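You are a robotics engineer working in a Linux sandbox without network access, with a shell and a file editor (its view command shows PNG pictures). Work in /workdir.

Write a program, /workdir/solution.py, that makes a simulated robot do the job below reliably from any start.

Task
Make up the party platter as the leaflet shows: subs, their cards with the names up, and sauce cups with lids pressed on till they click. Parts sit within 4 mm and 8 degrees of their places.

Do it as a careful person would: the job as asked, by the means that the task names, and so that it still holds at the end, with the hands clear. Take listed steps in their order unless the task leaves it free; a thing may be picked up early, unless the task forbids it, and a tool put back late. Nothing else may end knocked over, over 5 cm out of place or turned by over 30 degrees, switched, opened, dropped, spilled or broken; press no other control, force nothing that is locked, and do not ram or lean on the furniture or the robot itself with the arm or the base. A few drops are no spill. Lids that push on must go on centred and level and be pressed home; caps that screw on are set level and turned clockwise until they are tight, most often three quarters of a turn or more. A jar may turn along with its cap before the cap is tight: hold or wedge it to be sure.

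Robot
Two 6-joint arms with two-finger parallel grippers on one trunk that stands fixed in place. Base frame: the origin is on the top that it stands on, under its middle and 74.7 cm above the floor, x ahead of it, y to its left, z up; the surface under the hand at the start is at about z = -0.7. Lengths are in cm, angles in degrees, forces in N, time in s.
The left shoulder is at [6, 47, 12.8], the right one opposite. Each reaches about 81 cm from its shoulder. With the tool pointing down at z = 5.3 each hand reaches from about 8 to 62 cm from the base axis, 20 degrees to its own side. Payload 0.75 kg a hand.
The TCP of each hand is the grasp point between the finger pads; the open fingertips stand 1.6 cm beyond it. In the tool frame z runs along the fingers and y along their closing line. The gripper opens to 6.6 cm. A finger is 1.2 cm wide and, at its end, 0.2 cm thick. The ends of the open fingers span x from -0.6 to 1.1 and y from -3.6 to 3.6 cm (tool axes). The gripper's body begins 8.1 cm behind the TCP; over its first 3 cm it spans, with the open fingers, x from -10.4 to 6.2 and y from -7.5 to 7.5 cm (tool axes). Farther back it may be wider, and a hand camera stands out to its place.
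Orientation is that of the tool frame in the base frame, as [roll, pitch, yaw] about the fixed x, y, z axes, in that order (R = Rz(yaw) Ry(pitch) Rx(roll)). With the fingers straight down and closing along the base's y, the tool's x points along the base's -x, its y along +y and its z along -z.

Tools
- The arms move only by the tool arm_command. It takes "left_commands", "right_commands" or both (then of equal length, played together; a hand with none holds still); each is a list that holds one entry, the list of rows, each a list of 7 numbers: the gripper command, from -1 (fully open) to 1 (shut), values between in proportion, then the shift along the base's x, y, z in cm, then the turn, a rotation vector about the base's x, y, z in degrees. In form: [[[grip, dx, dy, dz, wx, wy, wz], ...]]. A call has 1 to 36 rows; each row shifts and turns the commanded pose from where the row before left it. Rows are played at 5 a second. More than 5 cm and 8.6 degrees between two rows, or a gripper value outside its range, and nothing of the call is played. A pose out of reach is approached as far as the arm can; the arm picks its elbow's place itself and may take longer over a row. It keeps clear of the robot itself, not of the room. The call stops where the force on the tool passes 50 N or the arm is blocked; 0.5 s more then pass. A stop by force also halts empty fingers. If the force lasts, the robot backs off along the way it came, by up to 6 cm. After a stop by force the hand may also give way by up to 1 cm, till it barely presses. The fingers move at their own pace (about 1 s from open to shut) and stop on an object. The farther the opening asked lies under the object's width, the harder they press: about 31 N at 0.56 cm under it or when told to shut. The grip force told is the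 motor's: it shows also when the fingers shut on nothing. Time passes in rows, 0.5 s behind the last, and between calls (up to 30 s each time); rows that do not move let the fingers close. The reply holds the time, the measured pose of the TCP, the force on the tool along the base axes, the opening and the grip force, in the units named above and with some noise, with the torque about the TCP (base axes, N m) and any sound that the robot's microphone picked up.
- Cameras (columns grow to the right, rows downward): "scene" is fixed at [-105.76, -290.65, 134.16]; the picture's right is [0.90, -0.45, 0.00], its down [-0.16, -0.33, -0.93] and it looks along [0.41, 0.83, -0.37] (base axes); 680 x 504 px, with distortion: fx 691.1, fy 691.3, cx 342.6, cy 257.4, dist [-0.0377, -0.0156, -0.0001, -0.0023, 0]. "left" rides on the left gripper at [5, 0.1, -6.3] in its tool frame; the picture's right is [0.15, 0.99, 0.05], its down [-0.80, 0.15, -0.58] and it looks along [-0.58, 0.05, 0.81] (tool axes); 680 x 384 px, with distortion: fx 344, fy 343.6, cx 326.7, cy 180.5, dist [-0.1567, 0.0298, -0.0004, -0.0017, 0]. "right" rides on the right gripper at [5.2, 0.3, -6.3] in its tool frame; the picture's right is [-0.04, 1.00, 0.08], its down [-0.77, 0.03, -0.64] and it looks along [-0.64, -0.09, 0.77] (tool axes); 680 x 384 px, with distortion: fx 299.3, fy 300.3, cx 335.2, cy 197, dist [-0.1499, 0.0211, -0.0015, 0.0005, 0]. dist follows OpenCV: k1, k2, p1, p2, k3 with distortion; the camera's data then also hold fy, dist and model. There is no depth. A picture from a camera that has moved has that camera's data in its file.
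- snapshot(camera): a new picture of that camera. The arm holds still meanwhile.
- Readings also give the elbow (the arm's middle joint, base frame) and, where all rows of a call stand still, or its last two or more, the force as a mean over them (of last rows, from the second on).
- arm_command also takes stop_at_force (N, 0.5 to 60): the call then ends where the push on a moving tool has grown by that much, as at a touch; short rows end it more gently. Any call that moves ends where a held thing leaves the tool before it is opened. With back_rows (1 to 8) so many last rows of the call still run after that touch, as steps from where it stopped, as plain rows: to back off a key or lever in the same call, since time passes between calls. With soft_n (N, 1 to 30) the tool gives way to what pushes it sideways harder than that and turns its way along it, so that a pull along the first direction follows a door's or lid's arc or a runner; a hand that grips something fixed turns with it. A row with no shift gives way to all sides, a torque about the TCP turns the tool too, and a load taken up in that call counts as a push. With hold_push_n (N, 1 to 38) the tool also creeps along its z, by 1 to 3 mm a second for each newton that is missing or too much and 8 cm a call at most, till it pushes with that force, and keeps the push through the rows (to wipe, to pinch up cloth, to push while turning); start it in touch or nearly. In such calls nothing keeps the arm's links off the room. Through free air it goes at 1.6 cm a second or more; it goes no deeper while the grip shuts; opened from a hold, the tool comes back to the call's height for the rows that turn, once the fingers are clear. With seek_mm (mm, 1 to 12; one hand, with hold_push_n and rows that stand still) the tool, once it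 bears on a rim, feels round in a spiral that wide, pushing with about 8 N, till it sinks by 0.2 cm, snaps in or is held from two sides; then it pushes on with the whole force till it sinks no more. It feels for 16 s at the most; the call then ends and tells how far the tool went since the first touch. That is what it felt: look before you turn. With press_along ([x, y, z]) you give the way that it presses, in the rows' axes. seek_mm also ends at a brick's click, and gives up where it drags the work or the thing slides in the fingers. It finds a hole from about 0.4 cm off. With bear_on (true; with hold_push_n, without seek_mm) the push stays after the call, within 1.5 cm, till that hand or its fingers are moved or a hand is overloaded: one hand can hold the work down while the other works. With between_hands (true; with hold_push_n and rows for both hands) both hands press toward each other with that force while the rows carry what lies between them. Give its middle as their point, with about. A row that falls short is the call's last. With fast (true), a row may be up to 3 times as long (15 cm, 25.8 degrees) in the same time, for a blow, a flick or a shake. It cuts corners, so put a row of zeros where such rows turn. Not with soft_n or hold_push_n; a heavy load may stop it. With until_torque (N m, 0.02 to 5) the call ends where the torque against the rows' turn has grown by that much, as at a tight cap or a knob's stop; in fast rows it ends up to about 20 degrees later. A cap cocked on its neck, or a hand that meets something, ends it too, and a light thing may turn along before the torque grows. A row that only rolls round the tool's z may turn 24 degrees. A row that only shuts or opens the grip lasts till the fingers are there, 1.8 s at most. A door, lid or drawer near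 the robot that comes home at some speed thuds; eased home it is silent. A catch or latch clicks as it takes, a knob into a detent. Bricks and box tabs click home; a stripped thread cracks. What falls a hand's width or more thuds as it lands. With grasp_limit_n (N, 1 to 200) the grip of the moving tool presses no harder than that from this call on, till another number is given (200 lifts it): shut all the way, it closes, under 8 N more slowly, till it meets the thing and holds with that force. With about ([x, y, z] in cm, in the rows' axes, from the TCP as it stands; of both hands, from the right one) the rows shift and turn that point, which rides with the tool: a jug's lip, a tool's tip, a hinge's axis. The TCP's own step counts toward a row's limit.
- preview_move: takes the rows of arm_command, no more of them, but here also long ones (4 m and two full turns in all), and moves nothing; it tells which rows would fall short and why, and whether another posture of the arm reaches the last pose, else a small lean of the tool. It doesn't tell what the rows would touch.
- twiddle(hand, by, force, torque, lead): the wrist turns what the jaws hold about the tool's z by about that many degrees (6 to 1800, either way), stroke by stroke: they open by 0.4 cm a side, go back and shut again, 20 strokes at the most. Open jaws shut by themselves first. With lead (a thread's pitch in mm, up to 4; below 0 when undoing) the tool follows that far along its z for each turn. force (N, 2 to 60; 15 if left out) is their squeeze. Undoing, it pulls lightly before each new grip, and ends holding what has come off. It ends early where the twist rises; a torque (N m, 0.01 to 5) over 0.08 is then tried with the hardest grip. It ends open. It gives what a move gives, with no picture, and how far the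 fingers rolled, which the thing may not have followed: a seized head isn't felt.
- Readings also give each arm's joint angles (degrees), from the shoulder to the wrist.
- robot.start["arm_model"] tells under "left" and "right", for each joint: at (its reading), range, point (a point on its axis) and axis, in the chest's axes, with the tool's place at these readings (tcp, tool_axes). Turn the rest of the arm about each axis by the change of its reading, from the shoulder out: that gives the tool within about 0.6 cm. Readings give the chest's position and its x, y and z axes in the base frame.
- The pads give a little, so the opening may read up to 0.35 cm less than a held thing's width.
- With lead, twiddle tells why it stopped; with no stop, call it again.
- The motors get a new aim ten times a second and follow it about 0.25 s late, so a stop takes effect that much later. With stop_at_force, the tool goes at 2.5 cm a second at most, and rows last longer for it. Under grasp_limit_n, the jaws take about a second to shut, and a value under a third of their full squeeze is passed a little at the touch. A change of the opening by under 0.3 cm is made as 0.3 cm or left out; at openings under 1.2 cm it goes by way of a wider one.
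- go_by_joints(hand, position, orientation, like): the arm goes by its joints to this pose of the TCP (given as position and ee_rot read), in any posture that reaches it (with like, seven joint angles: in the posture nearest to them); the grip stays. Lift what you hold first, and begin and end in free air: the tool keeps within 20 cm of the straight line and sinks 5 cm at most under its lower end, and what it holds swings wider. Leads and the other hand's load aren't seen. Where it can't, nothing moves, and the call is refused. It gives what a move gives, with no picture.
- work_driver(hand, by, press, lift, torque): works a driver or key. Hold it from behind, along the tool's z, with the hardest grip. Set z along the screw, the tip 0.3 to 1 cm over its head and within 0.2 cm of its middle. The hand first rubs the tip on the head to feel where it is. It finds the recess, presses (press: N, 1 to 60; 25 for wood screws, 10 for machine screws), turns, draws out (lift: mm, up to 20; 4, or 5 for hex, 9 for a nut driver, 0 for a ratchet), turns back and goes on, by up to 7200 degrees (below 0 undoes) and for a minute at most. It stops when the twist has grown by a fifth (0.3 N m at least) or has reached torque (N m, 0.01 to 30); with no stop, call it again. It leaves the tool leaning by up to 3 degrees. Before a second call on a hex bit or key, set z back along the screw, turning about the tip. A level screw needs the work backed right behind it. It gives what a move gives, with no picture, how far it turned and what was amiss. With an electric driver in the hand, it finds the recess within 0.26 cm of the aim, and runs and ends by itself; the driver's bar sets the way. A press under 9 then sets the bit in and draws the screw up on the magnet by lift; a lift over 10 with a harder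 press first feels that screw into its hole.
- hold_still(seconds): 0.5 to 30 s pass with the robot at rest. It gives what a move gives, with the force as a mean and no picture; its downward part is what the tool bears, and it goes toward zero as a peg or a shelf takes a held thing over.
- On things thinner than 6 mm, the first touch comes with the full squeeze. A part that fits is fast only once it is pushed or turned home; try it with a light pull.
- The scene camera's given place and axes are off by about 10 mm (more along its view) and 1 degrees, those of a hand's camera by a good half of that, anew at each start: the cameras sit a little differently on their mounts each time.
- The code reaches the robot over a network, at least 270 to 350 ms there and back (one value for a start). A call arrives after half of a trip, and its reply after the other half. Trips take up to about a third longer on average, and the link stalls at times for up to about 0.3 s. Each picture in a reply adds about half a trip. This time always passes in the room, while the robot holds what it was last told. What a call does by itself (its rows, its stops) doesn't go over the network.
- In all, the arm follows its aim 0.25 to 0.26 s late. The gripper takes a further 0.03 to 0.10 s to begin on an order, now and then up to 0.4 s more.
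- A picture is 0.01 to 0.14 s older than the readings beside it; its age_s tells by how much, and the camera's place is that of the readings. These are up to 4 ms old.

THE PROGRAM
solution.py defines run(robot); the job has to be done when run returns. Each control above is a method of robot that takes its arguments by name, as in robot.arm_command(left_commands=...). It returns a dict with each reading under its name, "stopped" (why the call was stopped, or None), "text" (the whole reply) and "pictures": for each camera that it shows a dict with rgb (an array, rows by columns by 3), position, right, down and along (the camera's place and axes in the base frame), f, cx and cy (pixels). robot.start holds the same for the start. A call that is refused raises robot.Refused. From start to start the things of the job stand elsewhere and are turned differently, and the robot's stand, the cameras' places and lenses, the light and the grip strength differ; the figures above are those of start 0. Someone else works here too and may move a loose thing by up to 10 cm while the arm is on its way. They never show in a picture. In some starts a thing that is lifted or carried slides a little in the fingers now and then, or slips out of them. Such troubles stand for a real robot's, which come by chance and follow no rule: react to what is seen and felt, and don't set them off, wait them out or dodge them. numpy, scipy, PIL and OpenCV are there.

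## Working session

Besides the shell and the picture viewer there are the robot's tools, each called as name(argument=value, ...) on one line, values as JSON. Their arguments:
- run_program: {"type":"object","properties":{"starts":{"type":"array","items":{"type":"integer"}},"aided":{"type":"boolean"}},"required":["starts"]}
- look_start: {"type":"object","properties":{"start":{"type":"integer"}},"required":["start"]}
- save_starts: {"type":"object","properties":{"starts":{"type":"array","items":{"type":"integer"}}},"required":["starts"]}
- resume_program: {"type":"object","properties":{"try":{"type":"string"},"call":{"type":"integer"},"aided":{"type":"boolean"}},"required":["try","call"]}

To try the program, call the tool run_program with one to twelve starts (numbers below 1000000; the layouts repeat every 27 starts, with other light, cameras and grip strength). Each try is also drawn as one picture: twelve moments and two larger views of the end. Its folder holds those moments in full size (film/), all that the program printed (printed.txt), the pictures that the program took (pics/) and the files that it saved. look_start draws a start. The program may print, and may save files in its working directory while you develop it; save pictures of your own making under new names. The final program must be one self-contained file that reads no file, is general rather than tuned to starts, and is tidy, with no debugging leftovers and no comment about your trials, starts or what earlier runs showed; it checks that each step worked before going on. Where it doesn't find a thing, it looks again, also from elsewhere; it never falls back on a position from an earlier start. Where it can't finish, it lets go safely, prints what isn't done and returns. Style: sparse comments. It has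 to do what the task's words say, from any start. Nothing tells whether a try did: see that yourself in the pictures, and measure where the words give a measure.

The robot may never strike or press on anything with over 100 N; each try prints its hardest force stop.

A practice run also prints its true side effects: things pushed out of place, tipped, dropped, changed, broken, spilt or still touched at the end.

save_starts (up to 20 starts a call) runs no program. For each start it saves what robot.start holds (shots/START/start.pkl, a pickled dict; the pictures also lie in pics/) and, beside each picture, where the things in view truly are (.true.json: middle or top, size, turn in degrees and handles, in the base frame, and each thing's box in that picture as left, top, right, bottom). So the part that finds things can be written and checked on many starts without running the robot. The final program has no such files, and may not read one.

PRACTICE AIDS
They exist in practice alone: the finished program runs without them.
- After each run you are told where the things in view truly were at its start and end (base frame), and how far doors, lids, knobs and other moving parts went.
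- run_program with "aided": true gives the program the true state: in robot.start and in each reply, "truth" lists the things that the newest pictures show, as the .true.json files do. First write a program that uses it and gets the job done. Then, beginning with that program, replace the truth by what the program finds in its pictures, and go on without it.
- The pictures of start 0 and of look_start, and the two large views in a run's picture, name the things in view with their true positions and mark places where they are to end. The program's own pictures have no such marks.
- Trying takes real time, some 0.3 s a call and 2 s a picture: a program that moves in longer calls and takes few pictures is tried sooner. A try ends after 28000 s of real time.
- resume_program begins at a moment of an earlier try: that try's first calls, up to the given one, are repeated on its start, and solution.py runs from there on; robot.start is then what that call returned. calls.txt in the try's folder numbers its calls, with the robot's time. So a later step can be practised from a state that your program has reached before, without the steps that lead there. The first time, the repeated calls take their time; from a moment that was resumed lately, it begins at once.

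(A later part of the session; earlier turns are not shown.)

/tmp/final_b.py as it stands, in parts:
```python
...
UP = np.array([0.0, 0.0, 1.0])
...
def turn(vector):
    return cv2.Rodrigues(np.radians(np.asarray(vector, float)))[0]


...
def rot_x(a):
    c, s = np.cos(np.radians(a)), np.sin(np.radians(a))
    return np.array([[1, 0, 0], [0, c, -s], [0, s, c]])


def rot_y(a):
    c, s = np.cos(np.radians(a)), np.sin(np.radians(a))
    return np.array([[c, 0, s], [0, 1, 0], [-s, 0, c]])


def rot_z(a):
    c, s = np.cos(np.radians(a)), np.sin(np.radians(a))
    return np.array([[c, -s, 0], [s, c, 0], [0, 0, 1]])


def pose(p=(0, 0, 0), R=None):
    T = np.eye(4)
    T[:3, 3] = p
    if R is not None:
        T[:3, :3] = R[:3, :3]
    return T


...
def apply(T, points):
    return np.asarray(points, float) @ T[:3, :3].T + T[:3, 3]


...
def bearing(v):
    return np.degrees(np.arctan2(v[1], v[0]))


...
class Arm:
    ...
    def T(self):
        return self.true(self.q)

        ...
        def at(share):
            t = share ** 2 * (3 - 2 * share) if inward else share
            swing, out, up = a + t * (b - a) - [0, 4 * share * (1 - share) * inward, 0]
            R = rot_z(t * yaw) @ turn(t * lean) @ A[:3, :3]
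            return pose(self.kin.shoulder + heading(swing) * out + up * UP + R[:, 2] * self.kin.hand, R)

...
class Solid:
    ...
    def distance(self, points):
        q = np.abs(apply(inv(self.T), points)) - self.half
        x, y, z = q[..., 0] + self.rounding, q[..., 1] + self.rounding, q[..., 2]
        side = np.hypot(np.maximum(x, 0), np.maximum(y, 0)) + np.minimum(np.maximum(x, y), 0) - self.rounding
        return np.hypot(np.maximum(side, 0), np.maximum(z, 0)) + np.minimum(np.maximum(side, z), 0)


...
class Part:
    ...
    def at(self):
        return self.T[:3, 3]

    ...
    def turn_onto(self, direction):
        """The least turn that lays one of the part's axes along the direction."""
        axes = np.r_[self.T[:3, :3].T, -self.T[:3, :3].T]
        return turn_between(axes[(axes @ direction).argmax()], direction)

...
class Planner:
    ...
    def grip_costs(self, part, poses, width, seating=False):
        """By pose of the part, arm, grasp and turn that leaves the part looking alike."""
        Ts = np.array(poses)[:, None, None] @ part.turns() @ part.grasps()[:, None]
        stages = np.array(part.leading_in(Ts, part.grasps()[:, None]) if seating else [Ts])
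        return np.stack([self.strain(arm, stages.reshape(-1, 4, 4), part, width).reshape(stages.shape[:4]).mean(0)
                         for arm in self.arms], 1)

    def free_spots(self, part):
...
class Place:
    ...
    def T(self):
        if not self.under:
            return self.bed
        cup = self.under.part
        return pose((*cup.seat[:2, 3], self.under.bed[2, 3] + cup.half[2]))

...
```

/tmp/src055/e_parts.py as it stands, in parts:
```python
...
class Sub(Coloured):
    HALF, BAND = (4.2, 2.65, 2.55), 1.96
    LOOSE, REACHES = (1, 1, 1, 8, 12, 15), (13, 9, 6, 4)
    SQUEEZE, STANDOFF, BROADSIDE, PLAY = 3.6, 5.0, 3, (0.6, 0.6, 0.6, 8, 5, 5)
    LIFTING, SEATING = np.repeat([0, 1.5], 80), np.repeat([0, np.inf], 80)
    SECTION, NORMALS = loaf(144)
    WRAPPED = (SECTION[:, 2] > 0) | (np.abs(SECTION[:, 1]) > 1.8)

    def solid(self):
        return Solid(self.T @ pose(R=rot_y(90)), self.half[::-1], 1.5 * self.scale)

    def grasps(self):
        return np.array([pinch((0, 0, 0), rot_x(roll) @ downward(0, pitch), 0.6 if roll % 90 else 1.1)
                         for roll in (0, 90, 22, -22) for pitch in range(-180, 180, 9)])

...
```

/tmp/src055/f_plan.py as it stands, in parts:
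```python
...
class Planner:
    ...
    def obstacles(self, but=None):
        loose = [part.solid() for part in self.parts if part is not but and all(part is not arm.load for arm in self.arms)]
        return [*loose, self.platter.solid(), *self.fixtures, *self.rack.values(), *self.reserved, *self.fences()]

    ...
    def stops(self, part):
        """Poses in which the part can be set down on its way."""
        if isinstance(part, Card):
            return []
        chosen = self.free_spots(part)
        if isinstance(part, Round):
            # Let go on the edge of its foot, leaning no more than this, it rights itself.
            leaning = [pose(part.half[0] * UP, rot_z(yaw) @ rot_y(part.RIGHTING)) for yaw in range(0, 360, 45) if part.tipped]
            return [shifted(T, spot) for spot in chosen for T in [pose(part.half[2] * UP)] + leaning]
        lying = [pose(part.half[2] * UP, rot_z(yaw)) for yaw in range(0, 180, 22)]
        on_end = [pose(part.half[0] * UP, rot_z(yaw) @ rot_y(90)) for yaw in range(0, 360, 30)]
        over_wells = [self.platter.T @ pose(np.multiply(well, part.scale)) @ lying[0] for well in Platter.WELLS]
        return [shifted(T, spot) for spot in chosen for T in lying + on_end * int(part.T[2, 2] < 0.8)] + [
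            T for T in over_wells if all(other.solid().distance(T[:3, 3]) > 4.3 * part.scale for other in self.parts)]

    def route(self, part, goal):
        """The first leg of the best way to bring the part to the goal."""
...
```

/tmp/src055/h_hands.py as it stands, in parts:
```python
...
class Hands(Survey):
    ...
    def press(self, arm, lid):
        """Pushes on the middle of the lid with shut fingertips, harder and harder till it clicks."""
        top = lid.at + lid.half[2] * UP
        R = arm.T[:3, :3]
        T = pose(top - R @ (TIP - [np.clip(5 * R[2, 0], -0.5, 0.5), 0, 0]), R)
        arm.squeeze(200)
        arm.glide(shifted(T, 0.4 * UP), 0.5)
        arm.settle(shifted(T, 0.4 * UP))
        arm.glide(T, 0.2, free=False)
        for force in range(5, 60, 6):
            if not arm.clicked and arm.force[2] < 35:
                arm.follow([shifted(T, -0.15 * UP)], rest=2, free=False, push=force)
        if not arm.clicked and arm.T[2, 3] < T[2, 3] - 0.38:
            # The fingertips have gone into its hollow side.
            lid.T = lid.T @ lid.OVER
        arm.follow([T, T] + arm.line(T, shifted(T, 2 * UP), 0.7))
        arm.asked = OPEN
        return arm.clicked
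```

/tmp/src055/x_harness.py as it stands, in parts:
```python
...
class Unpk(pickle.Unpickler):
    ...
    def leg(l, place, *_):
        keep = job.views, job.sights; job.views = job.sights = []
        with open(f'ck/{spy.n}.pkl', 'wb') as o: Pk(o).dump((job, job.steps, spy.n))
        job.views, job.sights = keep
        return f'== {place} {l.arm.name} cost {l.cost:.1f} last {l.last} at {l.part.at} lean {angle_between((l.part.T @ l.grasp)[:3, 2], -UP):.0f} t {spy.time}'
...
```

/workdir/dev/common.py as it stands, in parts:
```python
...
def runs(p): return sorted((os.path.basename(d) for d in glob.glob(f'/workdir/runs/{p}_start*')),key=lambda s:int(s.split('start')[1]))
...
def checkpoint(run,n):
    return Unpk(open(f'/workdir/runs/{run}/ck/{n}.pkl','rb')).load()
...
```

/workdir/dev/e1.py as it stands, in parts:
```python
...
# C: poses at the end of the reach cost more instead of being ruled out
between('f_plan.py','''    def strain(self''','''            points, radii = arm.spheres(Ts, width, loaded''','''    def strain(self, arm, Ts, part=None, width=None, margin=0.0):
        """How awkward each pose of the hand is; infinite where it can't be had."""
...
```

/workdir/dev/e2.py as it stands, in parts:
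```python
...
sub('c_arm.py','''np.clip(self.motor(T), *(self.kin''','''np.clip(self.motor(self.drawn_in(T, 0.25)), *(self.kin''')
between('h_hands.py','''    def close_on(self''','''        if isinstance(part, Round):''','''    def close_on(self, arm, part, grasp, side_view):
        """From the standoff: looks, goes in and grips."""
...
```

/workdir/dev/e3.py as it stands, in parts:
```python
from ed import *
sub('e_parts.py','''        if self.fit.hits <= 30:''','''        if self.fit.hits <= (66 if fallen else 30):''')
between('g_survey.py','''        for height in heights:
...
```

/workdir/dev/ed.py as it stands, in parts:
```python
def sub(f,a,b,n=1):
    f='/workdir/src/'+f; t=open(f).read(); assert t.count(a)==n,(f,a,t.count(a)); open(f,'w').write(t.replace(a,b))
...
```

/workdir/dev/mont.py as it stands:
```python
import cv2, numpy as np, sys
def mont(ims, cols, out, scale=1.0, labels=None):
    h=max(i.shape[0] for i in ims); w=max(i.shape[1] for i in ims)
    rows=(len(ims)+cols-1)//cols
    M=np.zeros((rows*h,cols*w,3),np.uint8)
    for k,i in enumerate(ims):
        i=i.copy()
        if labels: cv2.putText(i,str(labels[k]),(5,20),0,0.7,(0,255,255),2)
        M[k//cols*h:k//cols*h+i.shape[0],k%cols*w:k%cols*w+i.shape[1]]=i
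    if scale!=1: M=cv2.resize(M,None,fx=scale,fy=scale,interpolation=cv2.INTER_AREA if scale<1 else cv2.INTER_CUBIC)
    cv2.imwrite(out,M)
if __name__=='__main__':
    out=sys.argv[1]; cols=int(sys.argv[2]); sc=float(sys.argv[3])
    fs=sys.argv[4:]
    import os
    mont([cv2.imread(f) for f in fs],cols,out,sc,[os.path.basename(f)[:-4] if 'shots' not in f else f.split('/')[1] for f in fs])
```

```bash
cd /workdir && grep "make_leg\|confirm" runs/056_start238/out.txt | cut -c1-170 | head -12; cd dev; cat > t7.py <<'E'
from common import *
run='056_start238'; ns=sorted(int(os.path.basename(f)[:-4]) for f in glob.glob(f'/workdir/runs/{run}/ck/*'))
job,_,_=checkpoint(run,ns[3]); job.reserved=[]
part=[p for p in job.parts if p.at[1]>65][0]; print(part.T, part.scale)
here=job.grip_costs(part,[part.T],part.opening)[0]
print(here.min(2)[0].reshape(4,40))
print(np.array(job.free_spots(part)))
place=[p for p in job.steps[0] if not p.part][0]; goal=job.platter.T@place.T
print(job.grip_costs(part,[goal],part.opening-.6,True).min(3)[0].reshape(2,4,40)[:,:2])
E
python3 t7.py
```

```text
109 make_leg == ham sub left cost 0.5 last True at [21.83 24.38  1.5 ] lean 1 t 159.5
111     confirm ham sub l 1 42 1.0 [ 0.04  0.05  0.16  0.65 -0.36  0.01] | err [0.16 0.15 0.27] yaw 0 tilt 2/0
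113     confirm ham sub l 1 80 0.98 [-0.   -0.04 -0.11  0.96 -1.2   0.21] | err [0.16 0.11 0.16] yaw 0 tilt 3/0
131     confirm ham sub l 1 70 0.97 [-0.17  0.12  0.02 -0.97 -0.28 -0.36] | err [0.15 0.06 0.14] yaw -0 tilt 1/0
131 make_leg == ham sub left cost inf last True at [36.34 71.01  1.75] lean 77 t 230.6
134     confirm ham sub l 1 40 0.95 [ 0.    0.13  0.11 -2.12 -0.02  0.65] | err [0.22 0.27 0.27] yaw 0 tilt 101/102
134 make_leg == ham sub left cost inf last True at [36.34 71.14  1.86] lean 79 t 245.1
136     confirm ham sub l 1 40 0.95 [ 0.04 -0.07  0.04  0.91  0.07  0.  ] | err [0.27 0.2  0.31] yaw 0 tilt 102/102
136 make_leg == ham sub left cost inf last True at [36.38 71.07  1.9 ] lean 78 t 250.1
138     confirm ham sub l 1 40 0.95 [-0.03  0.03 -0.01 -0.4   0.39 -0.03] | err [0.24 0.23 0.3 ] yaw 0 tilt 102/102
138 make_leg == ham sub left cost inf last True at [36.35 71.1   1.89] lean 78 t 255.3
140     confirm ham sub l 1 39 0.95 [ 0.    0.01  0.02 -0.1  -0.07  0.04] | err [0.24 0.24 0.31] yaw 0 tilt 102/102
[[ 0.97  0.05  0.24 36.38]
 [ 0.24 -0.2  -0.95 71.07]
 [ 0.    0.98 -0.21  1.9 ]
 [ 0.    0.    0.    1.  ]] 0.8846576695597173
[[  inf   inf   inf   inf   inf   inf   inf   inf   inf   inf   inf   inf   inf   inf   inf   inf   inf   inf   inf   inf   inf   inf   inf   inf   inf   inf   inf   inf   inf   inf   inf   inf
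    inf   inf   inf   inf   inf   inf   inf   inf]
 [  inf   inf   inf   inf   inf   inf   inf   inf   inf   inf   inf   inf   inf   inf   inf   inf   inf   inf  1.01 12.81   inf   inf   inf   inf   inf   inf   inf   inf   inf   inf   inf   inf
    inf   inf   inf   inf   inf   inf  1.01 12.81]
 [  inf   inf   inf   inf   inf   inf   inf   inf   inf   inf   inf   inf   inf   inf   inf   inf   inf   inf   inf   inf   inf   inf   inf   inf   inf   inf   inf   inf   inf   inf   inf   inf
    inf   inf   inf   inf   inf   inf   inf   inf]
 [  inf   inf   inf   inf   inf   inf   inf   inf   inf   inf   inf   inf   inf   inf   inf   inf   inf   inf   inf   inf   inf   inf   inf   inf   inf   inf   inf   inf   inf   inf   inf   inf
    inf   inf   inf   inf   inf   inf   inf   inf]]
[[ 12.    0.   -0.8]
 [ 13.5  -4.5  -0.8]
 [ 18.   -7.5  -0.8]
 [ 24.   -7.5  -0.8]
 [ 12.    7.5  -0.8]
 [ 10.5  -9.   -0.8]
 [ 16.5  12.   -0.8]
 [  9.   12.   -0.8]
 [ 24.   10.5  -0.8]
 [ 21.   16.5  -0.8]
 [ 25.5 -13.5  -0.8]
 [  9.  -15.   -0.8]]
[[[  inf   inf   inf   inf   inf   inf   inf   inf   inf   inf   inf   inf   inf   inf   inf   inf 11.26  6.12  4.45  3.26  2.49  3.02  4.31  6.28  8.82 12.99   inf   inf   inf   inf   inf   inf
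     inf   inf   inf   inf   inf   inf   inf   inf]
  [  inf   inf   inf   inf   inf   inf   inf   inf   inf   inf   inf   inf   inf   inf   inf   inf   inf   inf   inf   inf   inf   inf   inf   inf   inf   inf   inf   inf   inf   inf   inf   inf
     inf   inf   inf   inf   inf   inf   inf   inf]]

 [[  inf   inf   inf   inf   inf   inf   inf   inf   inf   inf   inf   inf   inf   inf   inf   inf   inf   inf   inf   inf   inf   inf   inf   inf   inf   inf   inf   inf   inf   inf   inf   inf
     inf   inf   inf   inf   inf   inf   inf   inf]
  [  inf   inf   inf   inf   inf   inf   inf   inf   inf   inf   inf   inf   inf   inf   inf   inf   inf   inf   inf   inf   inf   inf   inf   inf   inf   inf   inf   inf   inf   inf   inf   inf
     inf   inf   inf   inf   inf   inf   inf   inf]]]
```

```bash
cd /workdir/dev && python3 - <<'E'
from ed import *
sub('f_plan.py','''        on_end = [pose(part.half[0] * UP, rot_z(yaw) @ rot_y(90)) for yaw in range(0, 360, 30)]
''','''        as_it_lies = turn(part.turn_onto(UP)) @ part.T[:3, :3]
        upset = [pose(np.abs(R[2]) @ part.half * UP, rot_z(yaw) @ R) for R, every in ((rot_y(90), 30), (as_it_lies, 45))
                 for yaw in range(0, 360, every) if part.T[2, 2] < 0.8]
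''')
sub('f_plan.py','lying + on_end * int(part.T[2, 2] < 0.8)]','lying + upset]')
E
cat > t8.py <<'E'
from common import *
import time
run='056_start238'; job,_,_=checkpoint(run,136); job.reserved=[]
part=[p for p in job.parts if p.at[1]>65][0]
place=[p for p in job.steps[0] if not p.part][0]; goal=job.platter.T@place.T
t=time.time(); leg=job.route(part,goal); print(leg.cost,leg.stop,time.time()-t)
rnd=np.random.default_rng(0); bad=0; n=0
for run in runs('040'):
    ns=[int(l.split()[0]) for l in open(f'/workdir/runs/{run}/out.txt') if 'make_leg ==' in l]
    job,_,_=checkpoint(run,ns[0]); job.reserved=[]
    part=[p for p in job.parts if isinstance(p,Sub)][0]; goal=job.platter.T@job.steps[0][0].T; out=[]
    for k in range(9):
        while True:
            name,R=[('side',rot_x(102)),('back',rot_x(180)),('up',rot_x(0))][k%3]
            part.T=pose((rnd.uniform(8,66),rnd.uniform(-15,73),job.platter.table+2.6*part.scale),rot_z(rnd.uniform(0,360))@R)
            pts=apply(part.T,np.outer([-2.2,0,2.2],[1,0,0]))
            if min(s.distance(pts).min() for s in job.obstacles(part))>3.2: break
        c=job.route(part,goal).cost; n+=1
        out.append(f'{c:.0f}' if c<200 else f'[{name} {part.at[:2].round()} {bearing(part.T[:3,0]):.0f} {job.grip_costs(part,[part.T],part.opening).min():.0f}]'); bad+=c>=200
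    print(run,*out,flush=True)
print(bad,n)
E
python3 t8.py
```

```text
28.652892774519156 [[-0.97 -0.   -0.25 10.5 ]
 [-0.25  0.    0.97 -9.  ]
 [ 0.    1.   -0.    1.55]
 [ 0.    0.    0.    1.  ]] 0.9358668327331543
040_start112 18 17 3 17 19 2 18 17 3
040_start115 18 17 3 18 18 3 18 17 3
040_start116 22 19 0 18 18 1 18 20 1
040_start118 23 18 1 18 18 0 20 19 1
040_start121 21 17 1 23 17 1 [side [39. 57.] -1 inf] 19 0
040_start122 17 19 3 22 19 1 22 19 7
040_start124 18 18 4 18 22 6 18 18 5
040_start126 24 18 2 21 17 0 29 18 1
040_start127 22 18 2 20 18 1 19 18 0
040_start131 18 17 10 18 17 4 18 17 4
040_start133 18 18 2 18 17 2 [side [33. 59.] 5 inf] 18 2
040_start134 17 17 2 17 17 2 21 21 7
2 108
```

```bash
cd /workdir/dev && python3 - <<'E'
from ed import *
sub('e_parts.py','np.repeat([0, 1.5], 80), np.repeat([0, np.inf], 80)','np.repeat([0, 1.5], [80, 120]), np.repeat([0, np.inf], [80, 120])')
sub('e_parts.py','for roll in (0, 90, 22, -22) for','for roll in (0, 90, 22, -22, 78) for')
E
python3 t8.py | tail -13; cd ..; ./build.sh 056_start238 131
```

```text
040_start112 18 17 3 17 19 2 18 17 3
040_start115 18 17 3 18 18 3 18 17 3
040_start116 22 19 0 18 18 1 18 20 1
040_start118 23 18 1 18 18 0 20 19 1
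040_start121 21 17 1 20 17 1 20 19 0
040_start122 17 19 3 22 19 1 22 19 7
040_start124 18 18 4 18 22 6 18 18 5
040_start126 24 18 2 20 17 0 23 18 1
040_start127 22 18 2 20 18 1 19 18 0
040_start131 18 17 10 18 17 4 18 17 4
040_start133 18 18 2 18 17 2 20 18 2
040_start134 17 17 2 17 17 2 20 21 7
0 108
```

resume_program(try="056_start238", call=131, aided=true)

```text
start 238: the program ran to its end; ended at 1486 s after 587 calls; force stops 0; side effects: none; picture: runs/057_start238/film.png
truly, at the start (base frame, cm): party platter middle [42.2, 10.8, 0.0], turned -97.0 degrees; ham sub middle [22.2, 24.4, 1.4], turned 175.0 degrees; ham sub middle [36.6, 71.0, 1.6], turned 14.0 degrees; ham card middle [35.7, -9.5, 3.1], turned -114.0 degrees; turkey sub middle [27.4, 43.9, 2.7], turned -5.0 degrees; turkey sub middle [58.0, 48.1, 1.4], turned -25.0 degrees; turkey card middle [39.5, -11.2, 3.1], turned -114.0 degrees; veggie sub middle [47.8, 40.4, 2.7], turned 74.0 degrees; veggie sub middle [33.8, 35.9, 2.7], turned -85.0 degrees; veggie card middle [43.3, -12.9, 3.1], turned 66.0 degrees; marinara sauce cup middle [20.4, 2.4, 0.8], turned -150.0 degrees; garlic sauce cup middle [36.0, -18.8, 0.8], turned 63.0 degrees; pesto sauce cup middle [43.7, -26.7, 0.8], turned 21.0 degrees; honey mustard sauce cup middle [60.2, -18.3, 0.8], turned 49.0 degrees; sauce lid middle [18.2, -17.7, -0.4], turned 41.0 degrees; sauce lid middle [36.7, -34.9, -0.4], turned -117.0 degrees
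truly, at the end (base frame, cm): party platter middle [42.5, 10.2, 0.0], turned -96.0 degrees; ham sub middle [48.7, 18.8, 1.8], turned 83.0 degrees; ham sub middle [42.3, 19.3, 1.8], turned -96.0 degrees; ham card middle [53.0, 18.3, 3.0], turned -96.0 degrees; turkey sub middle [48.0, 9.7, 1.8], turned -96.0 degrees; turkey sub middle [41.4, 10.2, 1.8], turned -96.0 degrees; turkey card middle [52.6, 9.1, 3.0], turned -96.0 degrees; veggie sub middle [40.5, 1.4, 1.8], turned -96.0 degrees; veggie sub middle [46.9, 0.6, 1.8], turned 84.0 degrees; veggie card middle [51.7, 0.2, 3.0], turned 84.0 degrees; marinara sauce cup middle [35.6, 21.3, 1.1], turned -104.0 degrees; garlic sauce cup middle [35.0, 14.3, 1.1], turned -115.0 degrees; pesto sauce cup middle [34.2, 7.4, 1.1], turned -165.0 degrees; honey mustard sauce cup middle [33.5, 0.8, 1.1], turned 65.0 degrees; sauce lid middle [35.6, 21.3, 2.6], turned -32.0 degrees; sauce lid middle [34.2, 7.4, 2.6], turned 84.0 degrees
The platter is made up.
```

```bash
cd /workdir && grep "make_leg\|Trying\|Stopp\|!!\|find_again\|FINAL" runs/057_start238/out.txt | cut -c1-130 | sed -n '1,8p;$p'; grep -n "didn't click" runs/055_start234/printed.txt; awk '{printf "%s ", ($4=="snapshot" ? "S" $1 : ".")}' runs/055_start234/calls.txt | tail -c 600; echo; ls runs/055_start234/pics | grep png | sort -n | tail -36 | tr '\n' ' '
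```

```text
131 make_leg == ham sub left cost 26.0 last False at [36.34 71.01  1.75] lean 36 t 0
153 make_leg == ham sub left cost 12.3 last True at [16.62 12.04  2.99] lean 54 t 298.3
182 make_leg == turkey sub left cost 0.5 last True at [27.14 43.89  2.75] lean 4 t 366.0
210 make_leg == turkey sub left cost 1.5 last True at [57.62 47.97  1.51] lean 1 t 426.2
239 make_leg == veggie sub left cost 1.6 last True at [33.39 35.84  2.71] lean 18 t 489.2
267 make_leg == veggie sub left cost 2.2 last True at [47.43 40.4   2.71] lean 3 t 552.3
298 make_leg == turkey card right cost 8.0 last False at [ 38.97 -11.32   3.01] lean 45 t 620.5
367 make_leg == ham card left cost 2.6 last True at [35.15 -9.6   3.06] lean 27 t 749.2
FINAL su1.4 su1.1 su1.5 su1.2 su0.4 su1.8 ca2.8/t5 ca2.8/t5 ca3.5/t5 cu1.1 cu1.5 cu2.1 cu0.7 li1.1 li68.7 li2.1 li66.9
2:Trying again: the lid of the garlic cup didn't click
 S542 . . S545 . S547 . . . . . . . . . S557 S558 . . . . . . . . . . . . . S572 S573 . . S576 . S578 . . . . . . . . . . S589 S590 . . . . . . . . . . . . . . . . . . . . . . . S614 . S616 . . . . . . . . . . S627 S628 . . . . . . . . . . . . . . . . . . . . . . . . . . S655 . S657 . . . . . . . . S666 S667 . . . . . . . . . . . . . . . . . . . S687 . S689 . . . . . . . . . . S700 S701 . . . . . . . . . . . . . S715 S716 . . . . . . . . . . . . . . . . . . . . . . . . . . S743 . . . S747 . . . . . . . . . S757 S758 . . . . . . . . . . . . . . . . . . . . . . . S782 . . S785 . . S788 . S790 . 
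582_right.png 583_left.png 596_left.png 597_right.png 600_right.png 602_right.png 612_left.png 613_right.png 628_right.png 629_left.png 632_left.png 634_left.png 645_right.png 646_left.png 671_right.png 673_right.png 684_left.png 686_right.png 713_left.png 715_left.png 725_right.png 726_left.png 746_right.png 748_right.png 760_left.png 761_right.png 775_left.png 776_right.png 804_right.png 808_right.png 818_left.png 819_right.png 844_left.png 847_right.png 850_left.png 852_left.png 
```

```bash
cd /workdir && python3 dev/mont.py /tmp/m.png 2 0.9 runs/055_start234/pics/{684_left,686_right,713_left,715_left}.png; sed -n '628,655p' runs/055_start234/calls.txt | awk '{printf "%s ", $2}'
```

```text
1284.8 1287.0 1288.4 1289.9 1291.3 1293.2 1295.0 1296.1 1297.7 1298.8 1301.2 1302.5 1304.3 1305.8 1307.2 1308.9 1310.3 1311.8 1313.2 1314.7 1316.1 1317.5 1319.0 1321.5 1329.6 1330.8 1335.2 1335.5 
```

View /tmp/m.png

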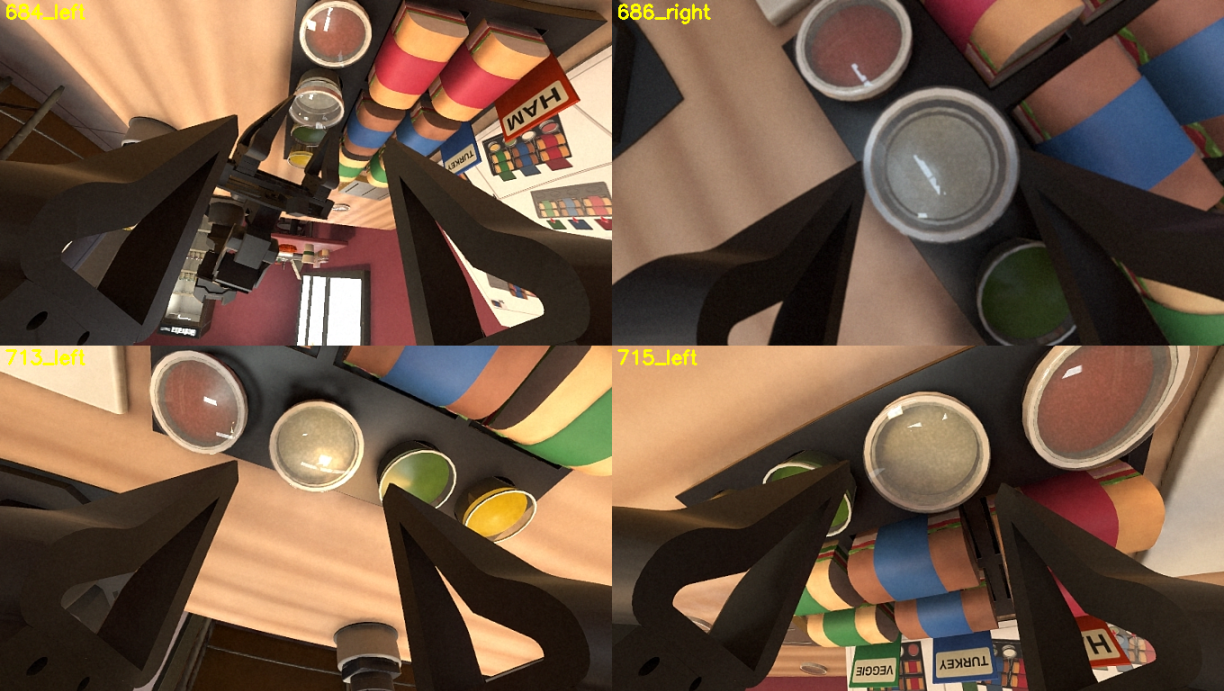

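```bash
cd /workdir/dev && python3 - <<'E'
from ed import *
sub('h_hands.py','''        for force in range(5, 60, 6):
            if not arm.clicked and arm.force[2] < 35:''','''        for force in range(5, 72, 6):
            if not arm.clicked and arm.force[2] < 38:''')
E
cd ..; cat src/[a-w]_*.py > solution.py; python3 -m py_compile solution.py; rm -rf __pycache__; cp solution.py /tmp/final_c.py
```

```text
(no output)
```

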